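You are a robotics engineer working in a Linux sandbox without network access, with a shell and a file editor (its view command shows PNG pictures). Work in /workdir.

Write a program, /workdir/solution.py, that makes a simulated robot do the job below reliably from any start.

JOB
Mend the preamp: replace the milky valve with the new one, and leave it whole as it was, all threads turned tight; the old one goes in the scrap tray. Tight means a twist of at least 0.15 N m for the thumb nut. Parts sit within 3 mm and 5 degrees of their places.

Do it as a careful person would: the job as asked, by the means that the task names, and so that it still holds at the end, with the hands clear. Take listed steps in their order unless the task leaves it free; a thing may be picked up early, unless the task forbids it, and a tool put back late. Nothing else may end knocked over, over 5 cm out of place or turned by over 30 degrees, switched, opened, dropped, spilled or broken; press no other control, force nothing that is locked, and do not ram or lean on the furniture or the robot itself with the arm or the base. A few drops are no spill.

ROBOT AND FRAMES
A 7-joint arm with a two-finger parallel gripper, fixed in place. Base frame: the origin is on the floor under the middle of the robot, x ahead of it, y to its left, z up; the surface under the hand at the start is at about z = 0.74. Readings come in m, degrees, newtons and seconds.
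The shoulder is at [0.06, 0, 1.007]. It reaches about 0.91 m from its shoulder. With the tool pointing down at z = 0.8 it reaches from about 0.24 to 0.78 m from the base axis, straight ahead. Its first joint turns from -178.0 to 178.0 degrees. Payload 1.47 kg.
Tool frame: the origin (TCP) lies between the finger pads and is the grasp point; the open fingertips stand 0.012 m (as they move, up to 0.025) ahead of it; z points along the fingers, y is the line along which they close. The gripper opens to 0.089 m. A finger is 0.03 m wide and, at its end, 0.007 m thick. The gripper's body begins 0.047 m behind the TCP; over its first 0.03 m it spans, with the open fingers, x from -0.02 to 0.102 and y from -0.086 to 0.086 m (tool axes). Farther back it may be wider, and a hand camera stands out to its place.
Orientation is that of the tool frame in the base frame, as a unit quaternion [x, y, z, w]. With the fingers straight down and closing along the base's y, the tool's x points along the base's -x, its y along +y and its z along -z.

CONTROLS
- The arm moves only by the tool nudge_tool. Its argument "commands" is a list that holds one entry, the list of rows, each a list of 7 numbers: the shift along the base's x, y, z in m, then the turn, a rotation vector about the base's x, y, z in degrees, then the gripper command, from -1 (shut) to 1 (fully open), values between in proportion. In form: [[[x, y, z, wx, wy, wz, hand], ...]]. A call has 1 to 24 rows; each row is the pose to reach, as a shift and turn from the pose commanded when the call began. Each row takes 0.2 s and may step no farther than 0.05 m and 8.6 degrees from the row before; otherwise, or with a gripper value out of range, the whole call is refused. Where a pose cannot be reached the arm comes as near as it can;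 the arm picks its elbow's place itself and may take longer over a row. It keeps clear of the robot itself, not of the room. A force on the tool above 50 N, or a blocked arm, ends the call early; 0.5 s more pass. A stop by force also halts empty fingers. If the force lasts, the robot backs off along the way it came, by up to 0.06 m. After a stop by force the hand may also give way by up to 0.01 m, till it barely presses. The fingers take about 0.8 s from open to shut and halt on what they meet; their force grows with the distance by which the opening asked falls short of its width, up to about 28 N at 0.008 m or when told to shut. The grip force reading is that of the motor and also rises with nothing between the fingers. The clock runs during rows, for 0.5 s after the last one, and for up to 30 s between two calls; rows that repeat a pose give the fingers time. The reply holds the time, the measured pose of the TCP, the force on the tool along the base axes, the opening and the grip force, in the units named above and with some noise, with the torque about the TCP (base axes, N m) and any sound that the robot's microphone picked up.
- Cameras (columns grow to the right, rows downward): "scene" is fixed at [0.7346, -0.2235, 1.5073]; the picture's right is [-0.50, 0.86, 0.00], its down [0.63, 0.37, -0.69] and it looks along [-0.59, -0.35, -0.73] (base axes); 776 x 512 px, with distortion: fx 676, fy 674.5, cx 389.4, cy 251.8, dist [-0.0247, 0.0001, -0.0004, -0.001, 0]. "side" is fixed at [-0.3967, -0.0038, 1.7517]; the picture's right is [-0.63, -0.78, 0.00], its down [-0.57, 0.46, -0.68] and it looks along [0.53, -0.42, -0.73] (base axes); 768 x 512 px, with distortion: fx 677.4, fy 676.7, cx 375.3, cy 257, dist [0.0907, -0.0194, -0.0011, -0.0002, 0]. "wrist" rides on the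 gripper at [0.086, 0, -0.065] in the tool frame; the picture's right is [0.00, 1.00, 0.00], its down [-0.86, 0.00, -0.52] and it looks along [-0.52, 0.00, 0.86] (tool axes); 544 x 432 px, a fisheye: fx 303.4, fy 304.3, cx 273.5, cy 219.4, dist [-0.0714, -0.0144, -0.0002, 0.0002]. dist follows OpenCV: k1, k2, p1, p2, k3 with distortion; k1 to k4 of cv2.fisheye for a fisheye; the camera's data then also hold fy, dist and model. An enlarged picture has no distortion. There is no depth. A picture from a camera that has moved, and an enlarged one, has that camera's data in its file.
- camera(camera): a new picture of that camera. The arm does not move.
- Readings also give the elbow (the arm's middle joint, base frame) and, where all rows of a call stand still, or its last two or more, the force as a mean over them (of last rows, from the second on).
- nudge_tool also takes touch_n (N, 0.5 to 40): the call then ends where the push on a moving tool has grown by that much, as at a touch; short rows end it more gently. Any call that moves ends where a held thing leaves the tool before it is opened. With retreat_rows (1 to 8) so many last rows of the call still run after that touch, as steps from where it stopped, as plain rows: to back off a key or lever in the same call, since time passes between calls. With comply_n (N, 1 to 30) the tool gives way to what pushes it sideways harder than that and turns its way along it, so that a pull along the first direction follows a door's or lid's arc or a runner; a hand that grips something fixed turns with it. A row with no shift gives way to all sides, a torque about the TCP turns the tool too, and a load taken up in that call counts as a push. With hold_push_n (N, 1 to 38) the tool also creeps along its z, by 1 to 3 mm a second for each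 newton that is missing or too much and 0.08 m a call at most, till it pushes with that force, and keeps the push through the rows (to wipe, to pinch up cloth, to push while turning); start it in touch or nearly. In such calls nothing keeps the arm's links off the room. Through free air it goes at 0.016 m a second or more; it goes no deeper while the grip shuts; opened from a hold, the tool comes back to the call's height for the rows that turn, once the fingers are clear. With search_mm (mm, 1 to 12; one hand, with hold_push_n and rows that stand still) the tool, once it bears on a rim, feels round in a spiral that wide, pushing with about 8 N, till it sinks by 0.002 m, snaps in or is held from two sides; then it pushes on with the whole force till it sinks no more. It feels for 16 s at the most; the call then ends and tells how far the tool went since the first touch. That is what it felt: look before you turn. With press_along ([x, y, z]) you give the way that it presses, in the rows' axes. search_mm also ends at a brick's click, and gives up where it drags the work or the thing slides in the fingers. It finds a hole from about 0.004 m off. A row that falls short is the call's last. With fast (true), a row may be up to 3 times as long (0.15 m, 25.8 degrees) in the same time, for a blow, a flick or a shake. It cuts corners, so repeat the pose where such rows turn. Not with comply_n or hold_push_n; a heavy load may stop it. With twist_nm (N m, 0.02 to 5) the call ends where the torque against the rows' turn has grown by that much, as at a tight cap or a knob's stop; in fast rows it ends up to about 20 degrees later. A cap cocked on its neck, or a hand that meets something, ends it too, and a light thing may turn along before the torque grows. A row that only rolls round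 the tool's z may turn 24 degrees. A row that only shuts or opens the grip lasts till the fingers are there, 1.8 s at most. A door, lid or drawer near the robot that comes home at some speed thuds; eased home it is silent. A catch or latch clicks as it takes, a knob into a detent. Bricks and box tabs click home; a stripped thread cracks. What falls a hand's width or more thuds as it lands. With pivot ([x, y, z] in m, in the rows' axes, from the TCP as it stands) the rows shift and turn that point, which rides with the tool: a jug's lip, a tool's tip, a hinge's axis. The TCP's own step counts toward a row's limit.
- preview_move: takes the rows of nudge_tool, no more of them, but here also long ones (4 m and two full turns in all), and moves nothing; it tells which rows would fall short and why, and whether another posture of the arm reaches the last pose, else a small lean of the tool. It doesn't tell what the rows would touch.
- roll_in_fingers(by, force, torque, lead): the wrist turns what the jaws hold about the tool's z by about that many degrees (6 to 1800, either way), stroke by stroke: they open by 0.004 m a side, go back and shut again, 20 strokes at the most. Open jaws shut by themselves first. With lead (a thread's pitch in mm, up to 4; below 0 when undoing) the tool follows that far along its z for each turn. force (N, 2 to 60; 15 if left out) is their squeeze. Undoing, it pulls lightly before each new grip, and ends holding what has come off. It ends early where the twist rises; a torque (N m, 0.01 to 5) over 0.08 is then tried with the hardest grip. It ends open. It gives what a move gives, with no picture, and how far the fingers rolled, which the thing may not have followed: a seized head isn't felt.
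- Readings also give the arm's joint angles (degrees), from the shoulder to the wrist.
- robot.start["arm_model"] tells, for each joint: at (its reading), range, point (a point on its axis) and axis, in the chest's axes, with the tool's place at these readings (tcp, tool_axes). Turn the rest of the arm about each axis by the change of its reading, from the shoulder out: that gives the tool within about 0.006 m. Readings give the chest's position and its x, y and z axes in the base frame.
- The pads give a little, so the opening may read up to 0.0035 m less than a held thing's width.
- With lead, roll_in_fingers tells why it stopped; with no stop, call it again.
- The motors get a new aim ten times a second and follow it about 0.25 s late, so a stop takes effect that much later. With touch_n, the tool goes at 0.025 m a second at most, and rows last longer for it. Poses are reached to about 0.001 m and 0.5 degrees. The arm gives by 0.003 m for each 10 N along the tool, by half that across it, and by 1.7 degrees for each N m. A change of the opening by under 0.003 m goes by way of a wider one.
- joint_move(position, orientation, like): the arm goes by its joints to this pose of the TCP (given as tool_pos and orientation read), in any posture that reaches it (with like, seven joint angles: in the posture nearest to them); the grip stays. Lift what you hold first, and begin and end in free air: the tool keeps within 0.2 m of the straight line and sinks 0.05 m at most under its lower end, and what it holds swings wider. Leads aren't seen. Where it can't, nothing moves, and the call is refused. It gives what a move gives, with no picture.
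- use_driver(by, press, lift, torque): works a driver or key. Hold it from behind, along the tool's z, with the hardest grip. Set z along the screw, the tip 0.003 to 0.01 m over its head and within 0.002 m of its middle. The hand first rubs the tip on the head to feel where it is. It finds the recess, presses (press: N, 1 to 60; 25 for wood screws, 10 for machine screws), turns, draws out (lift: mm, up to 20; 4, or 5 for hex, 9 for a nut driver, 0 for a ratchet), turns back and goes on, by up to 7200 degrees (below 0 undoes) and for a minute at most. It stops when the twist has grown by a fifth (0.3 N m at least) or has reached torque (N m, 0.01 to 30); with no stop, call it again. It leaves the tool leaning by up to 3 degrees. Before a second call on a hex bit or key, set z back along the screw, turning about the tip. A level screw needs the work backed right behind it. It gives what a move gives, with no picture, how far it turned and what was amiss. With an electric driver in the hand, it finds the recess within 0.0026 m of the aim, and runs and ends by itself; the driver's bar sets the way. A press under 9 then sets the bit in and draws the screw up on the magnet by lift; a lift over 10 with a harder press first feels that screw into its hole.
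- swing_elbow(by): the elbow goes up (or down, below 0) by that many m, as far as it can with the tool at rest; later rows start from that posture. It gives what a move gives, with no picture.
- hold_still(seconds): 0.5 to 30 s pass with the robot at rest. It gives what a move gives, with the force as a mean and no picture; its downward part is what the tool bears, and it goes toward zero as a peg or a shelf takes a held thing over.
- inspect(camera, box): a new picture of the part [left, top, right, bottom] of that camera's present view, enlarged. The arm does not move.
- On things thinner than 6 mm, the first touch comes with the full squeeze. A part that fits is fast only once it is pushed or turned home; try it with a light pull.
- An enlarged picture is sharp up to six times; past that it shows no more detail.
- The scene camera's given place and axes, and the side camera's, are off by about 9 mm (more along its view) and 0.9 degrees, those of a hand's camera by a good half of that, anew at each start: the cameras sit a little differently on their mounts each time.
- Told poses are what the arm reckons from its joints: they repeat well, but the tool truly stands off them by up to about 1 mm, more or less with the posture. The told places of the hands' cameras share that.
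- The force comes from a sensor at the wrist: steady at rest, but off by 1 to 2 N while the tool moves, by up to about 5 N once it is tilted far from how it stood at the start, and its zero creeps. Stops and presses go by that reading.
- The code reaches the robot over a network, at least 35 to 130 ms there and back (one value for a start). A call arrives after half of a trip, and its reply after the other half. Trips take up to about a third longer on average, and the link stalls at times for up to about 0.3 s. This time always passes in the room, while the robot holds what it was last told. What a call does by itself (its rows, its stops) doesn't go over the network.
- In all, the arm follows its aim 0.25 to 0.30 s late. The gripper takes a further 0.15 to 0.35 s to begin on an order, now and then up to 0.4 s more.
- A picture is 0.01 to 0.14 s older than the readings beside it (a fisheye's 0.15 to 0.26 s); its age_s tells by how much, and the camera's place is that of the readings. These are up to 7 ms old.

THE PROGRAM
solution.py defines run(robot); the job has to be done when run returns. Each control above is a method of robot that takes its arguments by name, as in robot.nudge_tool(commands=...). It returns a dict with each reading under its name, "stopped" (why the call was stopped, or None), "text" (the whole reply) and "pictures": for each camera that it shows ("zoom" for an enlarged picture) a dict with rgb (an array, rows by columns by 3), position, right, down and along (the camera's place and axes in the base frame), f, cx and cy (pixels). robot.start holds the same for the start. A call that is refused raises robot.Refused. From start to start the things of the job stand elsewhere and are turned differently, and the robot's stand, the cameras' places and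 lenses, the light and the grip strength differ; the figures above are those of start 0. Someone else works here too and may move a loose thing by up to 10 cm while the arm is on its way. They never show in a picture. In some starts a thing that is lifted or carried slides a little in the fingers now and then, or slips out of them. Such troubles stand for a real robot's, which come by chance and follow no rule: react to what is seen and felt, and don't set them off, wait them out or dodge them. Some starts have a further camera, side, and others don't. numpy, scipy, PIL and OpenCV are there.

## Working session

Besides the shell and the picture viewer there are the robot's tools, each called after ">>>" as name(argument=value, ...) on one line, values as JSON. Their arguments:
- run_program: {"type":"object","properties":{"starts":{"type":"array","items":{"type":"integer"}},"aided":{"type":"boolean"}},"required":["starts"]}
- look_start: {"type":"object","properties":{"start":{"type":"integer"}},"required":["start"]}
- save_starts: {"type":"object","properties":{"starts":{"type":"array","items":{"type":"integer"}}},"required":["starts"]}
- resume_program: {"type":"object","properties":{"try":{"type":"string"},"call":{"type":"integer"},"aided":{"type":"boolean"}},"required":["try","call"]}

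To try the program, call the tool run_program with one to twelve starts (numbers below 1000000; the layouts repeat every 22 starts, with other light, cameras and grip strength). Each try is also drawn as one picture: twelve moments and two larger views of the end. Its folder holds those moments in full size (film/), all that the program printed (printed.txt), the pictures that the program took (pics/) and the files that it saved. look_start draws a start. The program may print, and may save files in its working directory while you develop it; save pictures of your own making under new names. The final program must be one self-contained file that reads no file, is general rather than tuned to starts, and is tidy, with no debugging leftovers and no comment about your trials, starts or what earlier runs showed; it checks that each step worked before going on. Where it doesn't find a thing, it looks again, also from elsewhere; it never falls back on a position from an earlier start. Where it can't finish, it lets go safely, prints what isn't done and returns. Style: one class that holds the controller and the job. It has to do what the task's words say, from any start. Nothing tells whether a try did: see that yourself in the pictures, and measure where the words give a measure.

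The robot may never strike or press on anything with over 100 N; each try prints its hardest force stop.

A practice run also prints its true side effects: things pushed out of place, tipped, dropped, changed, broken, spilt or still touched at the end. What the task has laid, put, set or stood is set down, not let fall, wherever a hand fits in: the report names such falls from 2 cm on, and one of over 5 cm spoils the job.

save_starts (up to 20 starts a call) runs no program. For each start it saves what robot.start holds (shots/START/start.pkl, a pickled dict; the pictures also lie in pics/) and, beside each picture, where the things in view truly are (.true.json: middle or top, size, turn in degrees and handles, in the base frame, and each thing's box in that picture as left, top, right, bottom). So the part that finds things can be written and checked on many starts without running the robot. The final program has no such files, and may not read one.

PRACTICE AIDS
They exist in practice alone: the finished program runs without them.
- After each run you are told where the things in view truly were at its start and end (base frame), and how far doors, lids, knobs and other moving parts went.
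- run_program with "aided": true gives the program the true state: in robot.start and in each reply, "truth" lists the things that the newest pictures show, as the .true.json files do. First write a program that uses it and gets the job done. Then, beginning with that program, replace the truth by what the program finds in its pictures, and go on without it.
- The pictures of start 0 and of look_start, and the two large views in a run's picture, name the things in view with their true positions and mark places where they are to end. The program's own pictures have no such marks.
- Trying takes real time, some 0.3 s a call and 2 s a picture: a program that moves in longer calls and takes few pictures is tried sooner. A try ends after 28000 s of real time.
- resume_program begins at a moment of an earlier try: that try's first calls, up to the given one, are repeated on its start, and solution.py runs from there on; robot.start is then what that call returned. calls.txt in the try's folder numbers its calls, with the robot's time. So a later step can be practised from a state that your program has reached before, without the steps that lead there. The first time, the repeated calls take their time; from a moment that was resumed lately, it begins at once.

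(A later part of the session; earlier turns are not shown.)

```bash
cd /workdir; for d in $(ls -d runs/* | tail -12); do echo == $d; grep -v '^    ' $d/printed.txt | cut -c1-220; grep '^    ' $d/printed.txt | awk '{k=$5 $6 $7 $8; print}' | python3 -c "
import sys,re
last=None
for l in sys.stdin:
    v=[float(x) for x in re.search(r'\[(.*?)\]',l).group(1).split()]
    if last is None or max(abs(a-b) for a,b in zip(v,last))>0.0015 : print(l.rstrip()[:200])
    last=v
"; done
```

```text
== runs/009_start0
MOVED leaflet [ 0.205 -0.843  0.873] 178.0 -> [-0.275 -0.789  0.873] 180.0 0 clock 25.2 tcp [-0.1396 -0.4559  1.0995]
real 54.7787721157074 34.1
MOVED leaflet [-0.275 -0.789  0.873] 180.0 -> [ 0.205 -0.843  0.873] 178.0 0 clock 38.1 tcp [ 0.1953 -0.5058  1.0194]
real 99.00403189659119 55.1
real 186.37811517715454 126.0
    grip 83.2 in tool [-0.0004  0.0002  0.0259] 108.0 0 open 0.0288 None None
    let go 108.5 in tool [-0.0003 -0.001   0.0268] 108.0 0 open 0.0496 None None
== runs/009_start1
MOVED leaflet [ 0.835 -0.476  0.873] -130.0 -> [ 0.434 -0.823  0.873] -135.0 0 clock 25.5 tcp [ 0.2941 -0.4919  1.0995]
real 50.79881715774536 33.9
MOVED leaflet [ 0.434 -0.823  0.873] -135.0 -> [ 0.835 -0.476  0.873] -130.0 0 clock 38.2 tcp [ 0.5661 -0.2909  1.0202]
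real 101.18083548545837 55.6
== runs/009_start10
real 59.210217237472534 34.9
MOVED leaflet [ 0.434 -0.823  0.873] -135.0 -> [ 0.797 -0.569  0.873] -135.0 0 clock 39.2 tcp [ 0.5659 -0.291   1.0201]
real 110.11475729942322 56.5
== runs/009_start11
real 52.75721096992493 32.4
real 105.06789565086365 53.4
MOVED leaflet [ 0.736 -0.587  0.873] -121.0 -> [ 0.398 -0.929  0.873] -135.0 0 clock 59.2 tcp [ 0.3551 -0.5569  1.04  ]
MOVED leaflet [ 0.398 -0.929  0.873] -135.0 -> [ 0.736 -0.587  0.873] -121.0 0 clock 59.2 tcp [ 0.3551 -0.5569  1.04  ]
MOVED leaflet [ 0.736 -0.587  0.873] -121.0 -> [ 0.398 -0.929  0.873] -135.0 0 clock 59.2 tcp [ 0.3551 -0.5569  1.04  ]
MOVED leaflet [ 0.398 -0.929  0.873] -135.0 -> [ 0.736 -0.587  0.873] -121.0 0 clock 59.2 tcp [ 0.3551 -0.5569  1.04  ]
MOVED leaflet [ 0.736 -0.587  0.873] -121.0 -> [ 0.398 -0.929  0.873] -135.0 0 clock 59.2 tcp [ 0.3551 -0.5569  1.04  ]
MOVED leaflet [ 0.398 -0.929  0.873] -135.0 -> [ 0.736 -0.587  0.873] -121.0 0 clock 59.2 tcp [ 0.3551 -0.5569  1.04  ]
MOVED leaflet [ 0.736 -0.587  0.873] -121.0 -> [ 0.398 -0.929  0.873] -135.0 0 clock 63.0 tcp [ 0.355  -0.5562  1.0404]
MOVED leaflet [ 0.398 -0.929  0.873] -135.0 -> [ 0.736 -0.587  0.873] -121.0 0 clock 63.0 tcp [ 0.355  -0.5562  1.0404]
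MOVED leaflet [ 0.736 -0.587  0.873] -121.0 -> [ 0.398 -0.929  0.873] -135.0 0 clock 63.0 tcp [ 0.355  -0.5562  1.0404]
MOVED leaflet [ 0.398 -0.929  0.873] -135.0 -> [ 0.736 -0.587  0.873] -121.0 0 clock 63.0 tcp [ 0.355  -0.5562  1.0404]
MOVED leaflet [ 0.736 -0.587  0.873] -121.0 -> [ 0.398 -0.929  0.873] -135.0 0 clock 63.0 tcp [ 0.355  -0.5562  1.0404]
MOVED leaflet [ 0.398 -0.929  0.873] -135.0 -> [ 0.736 -0.587  0.873] -121.0 0 clock 63.0 tcp [ 0.355  -0.5562  1.0404]
MOVED leaflet [ 0.736 -0.587  0.873] -121.0 -> [ 0.398 -0.929  0.873] -135.0 0 clock 66.8 tcp [ 0.3549 -0.5566  1.0396]
MOVED leaflet [ 0.398 -0.929  0.873] -135.0 -> [ 0.736 -0.587  0.873] -121.0 0 clock 66.8 tcp [ 0.3549 -0.5566  1.0396]
MOVED leaflet [ 0.736 -0.587  0.873] -121.0 -> [ 0.398 -0.929  0.873] -135.0 0 clock 66.8 tcp [ 0.3549 -0.5566  1.0396]
MOVED leaflet [ 0.398 -0.929  0.873] -135.0 -> [ 0.736 -0.587  0.873] -121.0 0 clock 66.8 tcp [ 0.3549 -0.5566  1.0396]
MOVED leaflet [ 0.736 -0.587  0.873] -121.0 -> [ 0.398 -0.929  0.873] -135.0 0 clock 66.8 tcp [ 0.3549 -0.5566  1.0396]
MOVED leaflet [ 0.398 -0.929  0.873] -135.0 -> [ 0.736 -0.587  0.873] -121.0 0 clock 66.8 tcp [ 0.3549 -0.5566  1.0396]
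MOVED leaflet [ 0.736 -0.587  0.873] -121.0 -> [ 0.398 -0.929  0.873] -135.0 0 clock 71.5 tcp [ 0.362  -0.5694  1.0327]
MOVED leaflet [ 0.398 -0.929  0.873] -135.0 -> [ 0.736 -0.587  0.873] -121.0 0 clock 71.5 tcp [ 0.362  -0.5694  1.0327]
MOVED leaflet [ 0.736 -0.587  0.873] -121.0 -> [ 0.398 -0.929  0.873] -135.0 0 clock 74.0 tcp [ 0.3647 -0.5747  1.0297]
MOVED leaflet [ 0.398 -0.929  0.873] -135.0 -> [ 0.736 -0.587  0.873] -121.0 0 clock 74.0 tcp [ 0.3647 -0.5747  1.0297]
MOVED leaflet [ 0.736 -0.587  0.873] -121.0 -> [ 0.398 -0.929  0.873] -135.0 0 clock 75.8 tcp [ 0.3648 -0.5748  0.8798]
MOVED leaflet [ 0.398 -0.929  0.873] -135.0 -> [ 0.736 -0.587  0.873] -121.0 0 clock 75.8 tcp [ 0.3648 -0.5748  0.8798]
MOVED leaflet [ 0.736 -0.587  0.873] -121.0 -> [ 0.398 -0.929  0.873] -135.0 0 clock 75.8 tcp [ 0.3648 -0.5748  0.8798]
MOVED leaflet [ 0.398 -0.929  0.873] -135.0 -> [ 0.736 -0.587  0.873] -121.0 0 clock 75.8 tcp [ 0.3648 -0.5748  0.8798]
MOVED leaflet [ 0.736 -0.587  0.873] -121.0 -> [ 0.398 -0.929  0.873] -135.0 0 clock 75.8 tcp [ 0.3648 -0.5748  0.8798]
MOVED leaflet [ 0.398 -0.929  0.873] -135.0 -> [ 0.736 -0.587  0.873] -121.0 0 clock 75.8 tcp [ 0.3648 -0.5748  0.8798]
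MOVED leaflet [ 0.736 -0.587  0.873] -121.0 -> [ 0.398 -0.929  0.873] -135.0 0 clock 76.7 tcp [ 0.3648 -0.5748  0.8801]
MOVED leaflet [ 0.398 -0.929  0.873] -135.0 -> [ 0.736 -0.587  0.873] -121.0 0 clock 76.7 tcp [ 0.3648 -0.5748  0.8801]
MOVED leaflet [ 0.736 -0.587  0.873] -121.0 -> [ 0.398 -0.929  0.873] -135.0 0 clock 80.2 tcp [ 0.3651 -0.5748  0.8091]
MOVED leaflet [ 0.398 -0.929  0.873] -135.0 -> [ 0.736 -0.587  0.873] -121.0 0 clock 80.2 tcp [ 0.3651 -0.5748  0.8091]
MOVED leaflet [ 0.736 -0.587  0.873] -121.0 -> [ 0.398 -0.929  0.873] -135.0 0 clock 82.1 tcp [ 0.3651 -0.5748  0.8091]
MOVED leaflet [ 0.398 -0.929  0.873] -135.0 -> [ 0.736 -0.587  0.873] -121.0 0 clock 82.1 tcp [ 0.3651 -0.5748  0.8091]
MOVED leaflet [ 0.736 -0.587  0.873] -121.0 -> [ 0.398 -0.929  0.873] -135.0 0 clock 82.1 tcp [ 0.3651 -0.5748  0.8091]
MOVED leaflet [ 0.398 -0.929  0.873] -135.0 -> [ 0.736 -0.587  0.873] -121.0 0 clock 82.1 tcp [ 0.3651 -0.5748  0.8091]
MOVED leaflet [ 0.736 -0.587  0.873] -121.0 -> [ 0.398 -0.929  0.873] -135.0 0 clock 83.2 tcp [ 0.3649 -0.5749  0.8301]
MOVED leaflet [ 0.398 -0.929  0.873] -135.0 -> [ 0.736 -0.587  0.873] -121.0 0 clock 83.2 tcp [ 0.3649 -0.5749  0.8301]
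MOVED leaflet [ 0.736 -0.587  0.873] -121.0 -> [ 0.398 -0.929  0.873] -135.0 0 clock 84.5 tcp [ 0.3649 -0.5746  0.9308]
MOVED leaflet [ 0.398 -0.929  0.873] -135.0 -> [ 0.736 -0.587  0.873] -121.0 0 clock 84.5 tcp [ 0.3649 -0.5746  0.9308]
MOVED leaflet [ 0.736 -0.587  0.873] -121.0 -> [ 0.398 -0.929  0.873] -135.0 0 clock 88.5 tcp [ 0.3644 -0.5749  0.9304]
MOVED leaflet [ 0.398 -0.929  0.873] -135.0 -> [ 0.736 -0.587  0.873] -121.0 0 clock 88.5 tcp [ 0.3644 -0.5749  0.9304]
MOVED leaflet [ 0.736 -0.587  0.873] -121.0 -> [ 0.398 -0.929  0.873] -135.0 0 clock 89.9 tcp [ 0.3646 -0.5743  0.8305]
MOVED leaflet [ 0.398 -0.929  0.873] -135.0 -> [ 0.736 -0.587  0.873] -121.0 0 clock 89.9 tcp [ 0.3646 -0.5743  0.8305]
MOVED leaflet [ 0.736 -0.587  0.873] -121.0 -> [ 0.398 -0.929  0.873] -135.0 0 clock 89.9 tcp [ 0.3646 -0.5743  0.8305]
MOVED leaflet [ 0.398 -0.929  0.873] -135.0 -> [ 0.736 -0.587  0.873] -121.0 0 clock 89.9 tcp [ 0.3646 -0.5743  0.8305]
MOVED leaflet [ 0.736 -0.587  0.873] -121.0 -> [ 0.398 -0.929  0.873] -135.0 0 clock 89.9 tcp [ 0.3646 -0.5743  0.8305]
MOVED leaflet [ 0.398 -0.929  0.873] -135.0 -> [ 0.736 -0.587  0.873] -121.0 0 clock 89.9 tcp [ 0.3646 -0.5743  0.8305]
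MOVED leaflet [ 0.736 -0.587  0.873] -121.0 -> [ 0.398 -0.929  0.873] -135.0 0 clock 91.9 tcp [ 0.3651 -0.5747  0.8092]
MOVED leaflet [ 0.398 -0.929  0.873] -135.0 -> [ 0.736 -0.587  0.873] -121.0 0 clock 91.9 tcp [ 0.3651 -0.5747  0.8092]
MOVED leaflet [ 0.736 -0.587  0.873] -121.0 -> [ 0.398 -0.929  0.873] -135.0 0 clock 94.1 tcp [ 0.3648 -0.5749  0.8081]
MOVED leaflet [ 0.398 -0.929  0.873] -135.0 -> [ 0.736 -0.587  0.873] -121.0 0 clock 94.1 tcp [ 0.3648 -0.5749  0.8081]
MOVED leaflet [ 0.736 -0.587  0.873] -121.0 -> [ 0.398 -0.929  0.873] -135.0 0 clock 95.1 tcp [ 0.3649 -0.5745  0.8783]
MOVED leaflet [ 0.398 -0.929  0.873] -135.0 -> [ 0.736 -0.587  0.873] -121.0 0 clock 95.1 tcp [ 0.3649 -0.5745  0.8783]
MOVED leaflet [ 0.736 -0.587  0.873] -121.0 -> [ 0.398 -0.929  0.873] -135.0 0 clock 95.9 tcp [ 0.3651 -0.5748  0.8788]
MOVED leaflet [ 0.398 -0.929  0.873] -135.0 -> [ 0.736 -0.587  0.873] -121.0 0 clock 95.9 tcp [ 0.3651 -0.5748  0.8788]
MOVED leaflet [ 0.736 -0.587  0.873] -121.0 -> [ 0.398 -0.929  0.873] -135.0 0 clock 99.3 tcp [ 0.3648 -0.5754  0.8075]
MOVED leaflet [ 0.398 -0.929  0.873] -135.0 -> [ 0.736 -0.587  0.873] -121.0 0 clock 99.3 tcp [ 0.3648 -0.5754  0.8075]
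MOVED leaflet [ 0.736 -0.587  0.873] -121.0 -> [ 0.398 -0.929  0.873] -135.0 0 clock 101.3 tcp [ 0.365  -0.5755  0.8079]
MOVED leaflet [ 0.398 -0.929  0.873] -135.0 -> [ 0.736 -0.587  0.873] -121.0 0 clock 101.3 tcp [ 0.365  -0.5755  0.8079]
MOVED leaflet [ 0.736 -0.587  0.873] -121.0 -> [ 0.398 -0.929  0.873] -135.0 0 clock 101.3 tcp [ 0.365  -0.5755  0.8079]
MOVED leaflet [ 0.398 -0.929  0.873] -135.0 -> [ 0.736 -0.587  0.873] -121.0 0 clock 101.3 tcp [ 0.365  -0.5755  0.8079]
MOVED leaflet [ 0.736 -0.587  0.873] -121.0 -> [ 0.398 -0.929  0.873] -135.0 0 clock 103.0 tcp [ 0.365  -0.575   0.8277]
MOVED leaflet [ 0.398 -0.929  0.873] -135.0 -> [ 0.736 -0.587  0.873] -121.0 0 clock 103.0 tcp [ 0.365  -0.575   0.8277]
MOVED leaflet [ 0.736 -0.587  0.873] -121.0 -> [ 0.398 -0.929  0.873] -135.0 0 clock 104.3 tcp [ 0.365  -0.5751  0.9278]
MOVED leaflet [ 0.398 -0.929  0.873] -135.0 -> [ 0.736 -0.587  0.873] -121.0 0 clock 104.3 tcp [ 0.365  -0.5751  0.9278]
MOVED leaflet [ 0.736 -0.587  0.873] -121.0 -> [ 0.398 -0.929  0.873] -135.0 0 clock 107.7 tcp [ 0.3652 -0.5756  0.9286]
MOVED leaflet [ 0.398 -0.929  0.873] -135.0 -> [ 0.736 -0.587  0.873] -121.0 0 clock 107.7 tcp [ 0.3652 -0.5756  0.9286]
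MOVED leaflet [ 0.736 -0.587  0.873] -121.0 -> [ 0.398 -0.929  0.873] -135.0 0 clock 109.1 tcp [ 0.3656 -0.5752  0.8282]
MOVED leaflet [ 0.398 -0.929  0.873] -135.0 -> [ 0.736 -0.587  0.873] -121.0 0 clock 109.1 tcp [ 0.3656 -0.5752  0.8282]
MOVED leaflet [ 0.736 -0.587  0.873] -121.0 -> [ 0.398 -0.929  0.873] -135.0 0 clock 109.1 tcp [ 0.3656 -0.5752  0.8282]
MOVED leaflet [ 0.398 -0.929  0.873] -135.0 -> [ 0.736 -0.587  0.873] -121.0 0 clock 109.1 tcp [ 0.3656 -0.5752  0.8282]
MOVED leaflet [ 0.736 -0.587  0.873] -121.0 -> [ 0.398 -0.929  0.873] -135.0 0 clock 109.1 tcp [ 0.3656 -0.5752  0.8282]
MOVED leaflet [ 0.398 -0.929  0.873] -135.0 -> [ 0.736 -0.587  0.873] -121.0 0 clock 109.1 tcp [ 0.3656 -0.5752  0.8282]
MOVED leaflet [ 0.736 -0.587  0.873] -121.0 -> [ 0.398 -0.929  0.873] -135.0 0 clock 111.1 tcp [ 0.3652 -0.5756  0.808 ]
MOVED leaflet [ 0.398 -0.929  0.873] -135.0 -> [ 0.736 -0.587  0.873] -121.0 0 clock 111.1 tcp [ 0.3652 -0.5756  0.808 ]
MOVED leaflet [ 0.736 -0.587  0.873] -121.0 -> [ 0.398 -0.929  0.873] -135.0 0 clock 112.3 tcp [ 0.3652 -0.5755  0.808 ]
MOVED leaflet [ 0.398 -0.929  0.873] -135.0 -> [ 0.736 -0.587  0.873] -121.0 0 clock 112.3 tcp [ 0.3652 -0.5755  0.808 ]
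MOVED new valve [ 0.37  -0.581  0.782] -68.0 -> [ 0.375 -0.633  0.757] 12.0 91 clock 113.3 tcp [ 0.3653 -0.5741  0.8794]
MOVED leaflet [ 0.736 -0.587  0.873] -121.0 -> [ 0.398 -0.929  0.873] -135.0 0 clock 113.3 tcp [ 0.3653 -0.5741  0.8794]
MOVED leaflet [ 0.398 -0.929  0.873] -135.0 -> [ 0.736 -0.587  0.873] -121.0 0 clock 113.3 tcp [ 0.3653 -0.5741  0.8794]
real 184.5694591999054 113.3
    grip 82.1 in tool [-0.0011  0.0005  0.0261] -67.0 0 open 0.0285 None None
    let go 112.3 in tool [-0.0024  0.0069  0.026 ] -68.0 10 open 0.0499 None None
== runs/009_start2
MOVED leaflet [ 0.854 -0.46   0.873] -128.0 -> [ 0.434 -0.823  0.873] -135.0 0 clock 24.1 tcp [ 0.2944 -0.4919  1.0995]
real 56.45318078994751 32.4
MOVED leaflet [ 0.434 -0.823  0.873] -135.0 -> [ 0.854 -0.46   0.873] -128.0 0 clock 36.7 tcp [ 0.5666 -0.2908  1.0196]
real 107.84376335144043 53.7
real 199.30077505111694 122.9
    grip 80.8 in tool [-0.0005 -0.      0.0271] 132.0 0 open 0.0288 None None
== runs/009_start3
MOVED leaflet [ 0.839 -0.474  0.873] -141.0 -> [ 0.434 -0.823  0.873] -135.0 0 clock 25.3 tcp [ 0.2944 -0.4918  1.1003]
real 54.44906806945801 33.6
MOVED leaflet [ 0.434 -0.823  0.873] -135.0 -> [ 0.839 -0.474  0.873] -141.0 0 clock 37.9 tcp [ 0.5666 -0.2905  1.02  ]
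real 102.18356442451477 55.1
clock: 102.2
tool_pos: [0.3559, -0.2253, 0.9295]
orientation: [0.479, 0.878, 0.001, 0.002]
ft_force: [-0.6, 0.2, 0.1]
moment: [-0.02, -0.07, 0.0]
opening: 0.0
grip_force: 23.3
joint angles: [-38.9, -16.4, 1.5, 140.4, 0.6, 55.8, -160.6]
elbow: [0.0352, 0.0209, 1.303]
joints allow a turn about the tool's z of: [360.0, -20.0]
chest position: [-0.0002, 0.0002, 1.0071]
chest axes: [[1.0, 0.0, 0.0001], [0.0, 1.0, 0.0], [-0.0001, 0.0, 1.0]]
heard: thud
real 165.35456943511963 102.2
    grip 82.8 in tool [-0.0012 -0.0006  0.0262] 124.0 0 open 0.0284 None None
    carry 102.2 in tool [ 0.0289 -0.      0.1734] 47.0 90 open 0.0 None thud
    lost 102.2 in tool [0.0248 0.0009 0.1734] 37.0 92 open 0.0 None thud
== runs/009_start4
MOVED leaflet [0.881 0.225 0.873] -94.0 -> [ 0.839 -0.325  0.873] -90.0 0 clock 24.0 tcp [ 0.5063 -0.1894  1.1004]
real 50.79677891731262 32.5
MOVED leaflet [ 0.839 -0.325  0.873] -90.0 -> [0.881 0.225 0.873] -94.0 0 clock 36.6 tcp [0.5559 0.145  1.0197]
real 100.02771735191345 53.8
clock: 85.9
tool_pos: [0.4257, 0.3036, 0.9295]
orientation: [0.384, 0.924, -0.001, 0.0]
ft_force: [-0.8, 0.0, 0.3]
moment: [-0.01, -0.12, 0.0]
opening: 0.0
grip_force: 21.3
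joint angles: [15.2, 3.7, 24.9, 119.4, -1.8, 57.4, -93.8]
elbow: [0.1179, 0.039, 1.2959]
joints allow a turn about the tool's z of: [270.0, -80.0]
chest position: [0.0002, 0.0002, 1.007]
chest axes: [[1.0, 0.0, 0.0], [0.0, 1.0, 0.0], [0.0, 0.0, 1.0]]
heard: thud
real 152.88232588768005 85.9
    grip 81.3 in tool [-0.0001  0.0002  0.0269] 48.0 0 open 0.0287 None None
    carry 85.9 in tool [-0.0103  0.0327  0.1714] 128.0 90 open 0.0 None thud
    lost 85.9 in tool [-0.016   0.0341  0.1734] 129.0 92 open 0.0 None thud
== runs/009_start5
MOVED leaflet [ 0.251 -0.826  0.873] 165.0 -> [-0.225 -0.839  0.873] 180.0 0 clock 25.6 tcp [-0.0888 -0.5059  1.1003]
MOVED leaflet [-0.225 -0.839  0.873] 180.0 -> [ 0.251 -0.826  0.873] 165.0 0 clock 27.7 tcp [ 0.1311 -0.5362  1.1001]
real 57.915011405944824 35.7
real 107.9154965877533 57.4
clock: 90.3
tool_pos: [0.1489, -0.3821, 0.9297]
orientation: [0.924, 0.383, 0.001, -0.002]
ft_force: [0.0, -0.1, 0.0]
moment: [0.02, 0.0, 0.0]
opening: 0.0
grip_force: 22.7
joint angles: [-114.7, -14.9, 36.0, 135.8, 10.4, 57.0, -130.3]
elbow: [0.102, 0.0181, 1.301]
joints allow a turn about the tool's z of: [350.0, -50.0]
chest position: [0.0, 0.0001, 1.007]
chest axes: [[1.0, 0.0, 0.0], [0.0, 1.0, 0.0], [0.0, 0.0, 1.0]]
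heard: thud
stopped in row 3: the held thing left the tool; the commanded pose is now the measured one
real 156.9939203262329 90.3
    grip 85.5 in tool [-0.0008  0.0006  0.0258] -61.0 0 open 0.0285 None None
    carry 90.3 in tool [ 0.052  -0.083   0.1481] -59.0 0 open 0.0 stopped in row 3: the held thing left the tool; the commanded pose is now the measured one thud
== runs/009_start6
real 55.548649311065674 32.3
real 100.50788927078247 52.8
== runs/009_start7
real 47.178024768829346 31.1
real 95.42490482330322 51.9
real 195.74212765693665 122.6
    grip 79.9 in tool [0.0002 0.     0.0255] -35.0 0 open 0.0284 None None
== runs/009_start8
MOVED leaflet [0.867 0.128 0.873] -75.0 -> [ 0.839 -0.375  0.873] -90.0 0 clock 23.9 tcp [ 0.5062 -0.239   1.0995]
real 57.2447566986084 32.4
MOVED leaflet [ 0.839 -0.375  0.873] -90.0 -> [0.867 0.128 0.873] -75.0 0 clock 36.4 tcp [0.5563 0.0949 1.0201]
real 102.06742095947266 53.0
MOVED leaflet [0.867 0.128 0.873] -75.0 -> [ 0.839 -0.375  0.873] -90.0 0 clock 74.8 tcp [ 0.5069 -0.1284  0.8798]
MOVED leaflet [ 0.839 -0.375  0.873] -90.0 -> [0.867 0.128 0.873] -75.0 0 clock 74.8 tcp [ 0.5069 -0.1284  0.8798]
MOVED leaflet [0.867 0.128 0.873] -75.0 -> [ 0.839 -0.375  0.873] -90.0 0 clock 74.8 tcp [ 0.5069 -0.1284  0.8798]
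MOVED leaflet [ 0.839 -0.375  0.873] -90.0 -> [0.867 0.128 0.873] -75.0 0 clock 74.8 tcp [ 0.5069 -0.1284  0.8798]
MOVED leaflet [0.867 0.128 0.873] -75.0 -> [ 0.839 -0.375  0.873] -90.0 0 clock 74.8 tcp [ 0.5069 -0.1284  0.8798]
MOVED leaflet [ 0.839 -0.375  0.873] -90.0 -> [0.867 0.128 0.873] -75.0 0 clock 74.8 tcp [ 0.5069 -0.1284  0.8798]
MOVED leaflet [0.867 0.128 0.873] -75.0 -> [ 0.839 -0.375  0.873] -90.0 0 clock 75.7 tcp [ 0.5068 -0.1285  0.8799]
MOVED leaflet [ 0.839 -0.375  0.873] -90.0 -> [0.867 0.128 0.873] -75.0 0 clock 75.7 tcp [ 0.5068 -0.1285  0.8799]
MOVED leaflet [0.867 0.128 0.873] -75.0 -> [ 0.839 -0.375  0.873] -90.0 0 clock 79.1 tcp [ 0.5062 -0.1289  0.8093]
MOVED leaflet [ 0.839 -0.375  0.873] -90.0 -> [0.867 0.128 0.873] -75.0 0 clock 79.1 tcp [ 0.5062 -0.1289  0.8093]
MOVED leaflet [0.867 0.128 0.873] -75.0 -> [ 0.839 -0.375  0.873] -90.0 0 clock 81.1 tcp [ 0.5062 -0.1289  0.8095]
MOVED leaflet [ 0.839 -0.375  0.873] -90.0 -> [0.867 0.128 0.873] -75.0 0 clock 81.1 tcp [ 0.5062 -0.1289  0.8095]
MOVED leaflet [0.867 0.128 0.873] -75.0 -> [ 0.839 -0.375  0.873] -90.0 0 clock 81.1 tcp [ 0.5062 -0.1289  0.8095]
MOVED leaflet [ 0.839 -0.375  0.873] -90.0 -> [0.867 0.128 0.873] -75.0 0 clock 81.1 tcp [ 0.5062 -0.1289  0.8095]
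MOVED leaflet [0.867 0.128 0.873] -75.0 -> [ 0.839 -0.375  0.873] -90.0 0 clock 81.9 tcp [ 0.5065 -0.1288  0.8301]
MOVED leaflet [ 0.839 -0.375  0.873] -90.0 -> [0.867 0.128 0.873] -75.0 0 clock 81.9 tcp [ 0.5065 -0.1288  0.8301]
MOVED leaflet [0.867 0.128 0.873] -75.0 -> [ 0.839 -0.375  0.873] -90.0 0 clock 83.2 tcp [ 0.5067 -0.1289  0.9295]
MOVED leaflet [ 0.839 -0.375  0.873] -90.0 -> [0.867 0.128 0.873] -75.0 0 clock 83.2 tcp [ 0.5067 -0.1289  0.9295]
MOVED leaflet [0.867 0.128 0.873] -75.0 -> [ 0.839 -0.375  0.873] -90.0 0 clock 85.7 tcp [ 0.507  -0.1289  0.9293]
MOVED leaflet [ 0.839 -0.375  0.873] -90.0 -> [0.867 0.128 0.873] -75.0 0 clock 85.7 tcp [ 0.507  -0.1289  0.9293]
MOVED leaflet [0.867 0.128 0.873] -75.0 -> [ 0.839 -0.375  0.873] -90.0 0 clock 86.9 tcp [ 0.5066 -0.1287  0.8298]
MOVED leaflet [ 0.839 -0.375  0.873] -90.0 -> [0.867 0.128 0.873] -75.0 0 clock 86.9 tcp [ 0.5066 -0.1287  0.8298]
MOVED leaflet [0.867 0.128 0.873] -75.0 -> [ 0.839 -0.375  0.873] -90.0 0 clock 86.9 tcp [ 0.5066 -0.1287  0.8298]
MOVED leaflet [ 0.839 -0.375  0.873] -90.0 -> [0.867 0.128 0.873] -75.0 0 clock 86.9 tcp [ 0.5066 -0.1287  0.8298]
MOVED leaflet [0.867 0.128 0.873] -75.0 -> [ 0.839 -0.375  0.873] -90.0 0 clock 86.9 tcp [ 0.5066 -0.1287  0.8298]
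MOVED leaflet [ 0.839 -0.375  0.873] -90.0 -> [0.867 0.128 0.873] -75.0 0 clock 86.9 tcp [ 0.5066 -0.1287  0.8298]
MOVED leaflet [0.867 0.128 0.873] -75.0 -> [ 0.839 -0.375  0.873] -90.0 0 clock 88.8 tcp [ 0.5071 -0.1289  0.8095]
MOVED leaflet [ 0.839 -0.375  0.873] -90.0 -> [0.867 0.128 0.873] -75.0 0 clock 88.8 tcp [ 0.5071 -0.1289  0.8095]
MOVED leaflet [0.867 0.128 0.873] -75.0 -> [ 0.839 -0.375  0.873] -90.0 0 clock 90.2 tcp [ 0.507  -0.1289  0.8095]
MOVED leaflet [ 0.839 -0.375  0.873] -90.0 -> [0.867 0.128 0.873] -75.0 0 clock 90.2 tcp [ 0.507  -0.1289  0.8095]
MOVED leaflet [0.867 0.128 0.873] -75.0 -> [ 0.839 -0.375  0.873] -90.0 0 clock 91.2 tcp [ 0.5061 -0.1287  0.8797]
MOVED leaflet [ 0.839 -0.375  0.873] -90.0 -> [0.867 0.128 0.873] -75.0 0 clock 91.2 tcp [ 0.5061 -0.1287  0.8797]
MOVED leaflet [0.867 0.128 0.873] -75.0 -> [ 0.839 -0.375  0.873] -90.0 0 clock 92.0 tcp [ 0.5064 -0.1288  0.8796]
MOVED leaflet [ 0.839 -0.375  0.873] -90.0 -> [0.867 0.128 0.873] -75.0 0 clock 92.0 tcp [ 0.5064 -0.1288  0.8796]
MOVED leaflet [0.867 0.128 0.873] -75.0 -> [ 0.839 -0.375  0.873] -90.0 0 clock 95.5 tcp [ 0.5065 -0.1292  0.8085]
MOVED leaflet [ 0.839 -0.375  0.873] -90.0 -> [0.867 0.128 0.873] -75.0 0 clock 95.5 tcp [ 0.5065 -0.1292  0.8085]
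MOVED leaflet [0.867 0.128 0.873] -75.0 -> [ 0.839 -0.375  0.873] -90.0 0 clock 96.9 tcp [ 0.5065 -0.129   0.8093]
MOVED leaflet [ 0.839 -0.375  0.873] -90.0 -> [0.867 0.128 0.873] -75.0 0 clock 96.9 tcp [ 0.5065 -0.129   0.8093]
MOVED leaflet [0.867 0.128 0.873] -75.0 -> [ 0.839 -0.375  0.873] -90.0 0 clock 96.9 tcp [ 0.5065 -0.129   0.8093]
MOVED leaflet [ 0.839 -0.375  0.873] -90.0 -> [0.867 0.128 0.873] -75.0 0 clock 96.9 tcp [ 0.5065 -0.129   0.8093]
MOVED leaflet [0.867 0.128 0.873] -75.0 -> [ 0.839 -0.375  0.873] -90.0 0 clock 97.7 tcp [ 0.5063 -0.1289  0.8293]
MOVED leaflet [ 0.839 -0.375  0.873] -90.0 -> [0.867 0.128 0.873] -75.0 0 clock 97.7 tcp [ 0.5063 -0.1289  0.8293]
MOVED leaflet [0.867 0.128 0.873] -75.0 -> [ 0.839 -0.375  0.873] -90.0 0 clock 99.1 tcp [ 0.5068 -0.1288  0.9294]
MOVED leaflet [ 0.839 -0.375  0.873] -90.0 -> [0.867 0.128 0.873] -75.0 0 clock 99.1 tcp [ 0.5068 -0.1288  0.9294]
MOVED leaflet [0.867 0.128 0.873] -75.0 -> [ 0.839 -0.375  0.873] -90.0 0 clock 102.5 tcp [ 0.5068 -0.1278  0.9301]
MOVED leaflet [ 0.839 -0.375  0.873] -90.0 -> [0.867 0.128 0.873] -75.0 0 clock 102.5 tcp [ 0.5068 -0.1278  0.9301]
MOVED leaflet [0.867 0.128 0.873] -75.0 -> [ 0.839 -0.375  0.873] -90.0 0 clock 104.5 tcp [ 0.5074 -0.129   0.8308]
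MOVED leaflet [ 0.839 -0.375  0.873] -90.0 -> [0.867 0.128 0.873] -75.0 0 clock 104.5 tcp [ 0.5074 -0.129   0.8308]
MOVED leaflet [0.867 0.128 0.873] -75.0 -> [ 0.839 -0.375  0.873] -90.0 0 clock 104.5 tcp [ 0.5074 -0.129   0.8308]
MOVED leaflet [ 0.839 -0.375  0.873] -90.0 -> [0.867 0.128 0.873] -75.0 0 clock 104.5 tcp [ 0.5074 -0.129   0.8308]
MOVED leaflet [0.867 0.128 0.873] -75.0 -> [ 0.839 -0.375  0.873] -90.0 0 clock 104.5 tcp [ 0.5074 -0.129   0.8308]
MOVED leaflet [ 0.839 -0.375  0.873] -90.0 -> [0.867 0.128 0.873] -75.0 0 clock 104.5 tcp [ 0.5074 -0.129   0.8308]
MOVED leaflet [0.867 0.128 0.873] -75.0 -> [ 0.839 -0.375  0.873] -90.0 0 clock 106.4 tcp [ 0.5074 -0.129   0.8083]
MOVED leaflet [ 0.839 -0.375  0.873] -90.0 -> [0.867 0.128 0.873] -75.0 0 clock 106.4 tcp [ 0.5074 -0.129   0.8083]
MOVED leaflet [0.867 0.128 0.873] -75.0 -> [ 0.839 -0.375  0.873] -90.0 0 clock 107.6 tcp [ 0.5073 -0.129   0.8083]
MOVED leaflet [ 0.839 -0.375  0.873] -90.0 -> [0.867 0.128 0.873] -75.0 0 clock 107.6 tcp [ 0.5073 -0.129   0.8083]
MOVED leaflet [0.867 0.128 0.873] -75.0 -> [ 0.839 -0.375  0.873] -90.0 0 clock 108.6 tcp [ 0.5064 -0.129   0.8797]
MOVED leaflet [ 0.839 -0.375  0.873] -90.0 -> [0.867 0.128 0.873] -75.0 0 clock 108.6 tcp [ 0.5064 -0.129   0.8797]
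MOVED leaflet [0.867 0.128 0.873] -75.0 -> [ 0.839 -0.375  0.873] -90.0 0 clock 109.4 tcp [ 0.5074 -0.1288  0.8802]
MOVED leaflet [ 0.839 -0.375  0.873] -90.0 -> [0.867 0.128 0.873] -75.0 0 clock 109.4 tcp [ 0.5074 -0.1288  0.8802]
MOVED leaflet [0.867 0.128 0.873] -75.0 -> [ 0.839 -0.375  0.873] -90.0 0 clock 112.9 tcp [ 0.5072 -0.1291  0.809 ]
MOVED leaflet [ 0.839 -0.375  0.873] -90.0 -> [0.867 0.128 0.873] -75.0 0 clock 112.9 tcp [ 0.5072 -0.1291  0.809 ]
MOVED leaflet [0.867 0.128 0.873] -75.0 -> [ 0.839 -0.375  0.873] -90.0 0 clock 115.8 tcp [ 0.5073 -0.1291  0.8092]
MOVED leaflet [ 0.839 -0.375  0.873] -90.0 -> [0.867 0.128 0.873] -75.0 0 clock 115.8 tcp [ 0.5073 -0.1291  0.8092]
MOVED leaflet [0.867 0.128 0.873] -75.0 -> [ 0.839 -0.375  0.873] -90.0 0 clock 115.8 tcp [ 0.5073 -0.1291  0.8092]
MOVED leaflet [ 0.839 -0.375  0.873] -90.0 -> [0.867 0.128 0.873] -75.0 0 clock 115.8 tcp [ 0.5073 -0.1291  0.8092]
MOVED leaflet [0.867 0.128 0.873] -75.0 -> [ 0.839 -0.375  0.873] -90.0 0 clock 116.7 tcp [ 0.5072 -0.1289  0.8285]
MOVED leaflet [ 0.839 -0.375  0.873] -90.0 -> [0.867 0.128 0.873] -75.0 0 clock 116.7 tcp [ 0.5072 -0.1289  0.8285]
MOVED leaflet [0.867 0.128 0.873] -75.0 -> [ 0.839 -0.375  0.873] -90.0 0 clock 118.0 tcp [ 0.5072 -0.129   0.9293]
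MOVED leaflet [ 0.839 -0.375  0.873] -90.0 -> [0.867 0.128 0.873] -75.0 0 clock 118.0 tcp [ 0.5072 -0.129   0.9293]
MOVED leaflet [0.867 0.128 0.873] -75.0 -> [ 0.839 -0.375  0.873] -90.0 0 clock 120.6 tcp [ 0.5078 -0.129   0.9288]
MOVED leaflet [ 0.839 -0.375  0.873] -90.0 -> [0.867 0.128 0.873] -75.0 0 clock 120.6 tcp [ 0.5078 -0.129   0.9288]
MOVED leaflet [0.867 0.128 0.873] -75.0 -> [ 0.839 -0.375  0.873] -90.0 0 clock 121.8 tcp [ 0.5082 -0.1291  0.8301]
MOVED leaflet [ 0.839 -0.375  0.873] -90.0 -> [0.867 0.128 0.873] -75.0 0 clock 121.8 tcp [ 0.5082 -0.1291  0.8301]
MOVED leaflet [0.867 0.128 0.873] -75.0 -> [ 0.839 -0.375  0.873] -90.0 0 clock 121.8 tcp [ 0.5082 -0.1291  0.8301]
MOVED leaflet [ 0.839 -0.375  0.873] -90.0 -> [0.867 0.128 0.873] -75.0 0 clock 121.8 tcp [ 0.5082 -0.1291  0.8301]
MOVED leaflet [0.867 0.128 0.873] -75.0 -> [ 0.839 -0.375  0.873] -90.0 0 clock 121.8 tcp [ 0.5082 -0.1291  0.8301]
MOVED leaflet [ 0.839 -0.375  0.873] -90.0 -> [0.867 0.128 0.873] -75.0 0 clock 121.8 tcp [ 0.5082 -0.1291  0.8301]
MOVED leaflet [0.867 0.128 0.873] -75.0 -> [ 0.839 -0.375  0.873] -90.0 0 clock 123.7 tcp [ 0.5079 -0.1288  0.8093]
MOVED leaflet [ 0.839 -0.375  0.873] -90.0 -> [0.867 0.128 0.873] -75.0 0 clock 123.7 tcp [ 0.5079 -0.1288  0.8093]
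MOVED leaflet [0.867 0.128 0.873] -75.0 -> [ 0.839 -0.375  0.873] -90.0 0 clock 125.1 tcp [ 0.5079 -0.1288  0.8092]
MOVED leaflet [ 0.839 -0.375  0.873] -90.0 -> [0.867 0.128 0.873] -75.0 0 clock 125.1 tcp [ 0.5079 -0.1288  0.8092]
MOVED leaflet [0.867 0.128 0.873] -75.0 -> [ 0.839 -0.375  0.873] -90.0 0 clock 126.1 tcp [ 0.5066 -0.1287  0.8795]
MOVED leaflet [ 0.839 -0.375  0.873] -90.0 -> [0.867 0.128 0.873] -75.0 0 clock 126.1 tcp [ 0.5066 -0.1287  0.8795]
real 192.8558850288391 126.1
    grip 81.1 in tool [-0.0001 -0.0003  0.0265] -11.0 0 open 0.0289 None None
== runs/009_start9
real 47.5960590839386 31.2
real 95.63776540756226 52.3
real 195.72011947631836 118.7
    grip 75.7 in tool [-0.0002  0.      0.0262] 76.0 0 open 0.0289 None None
```

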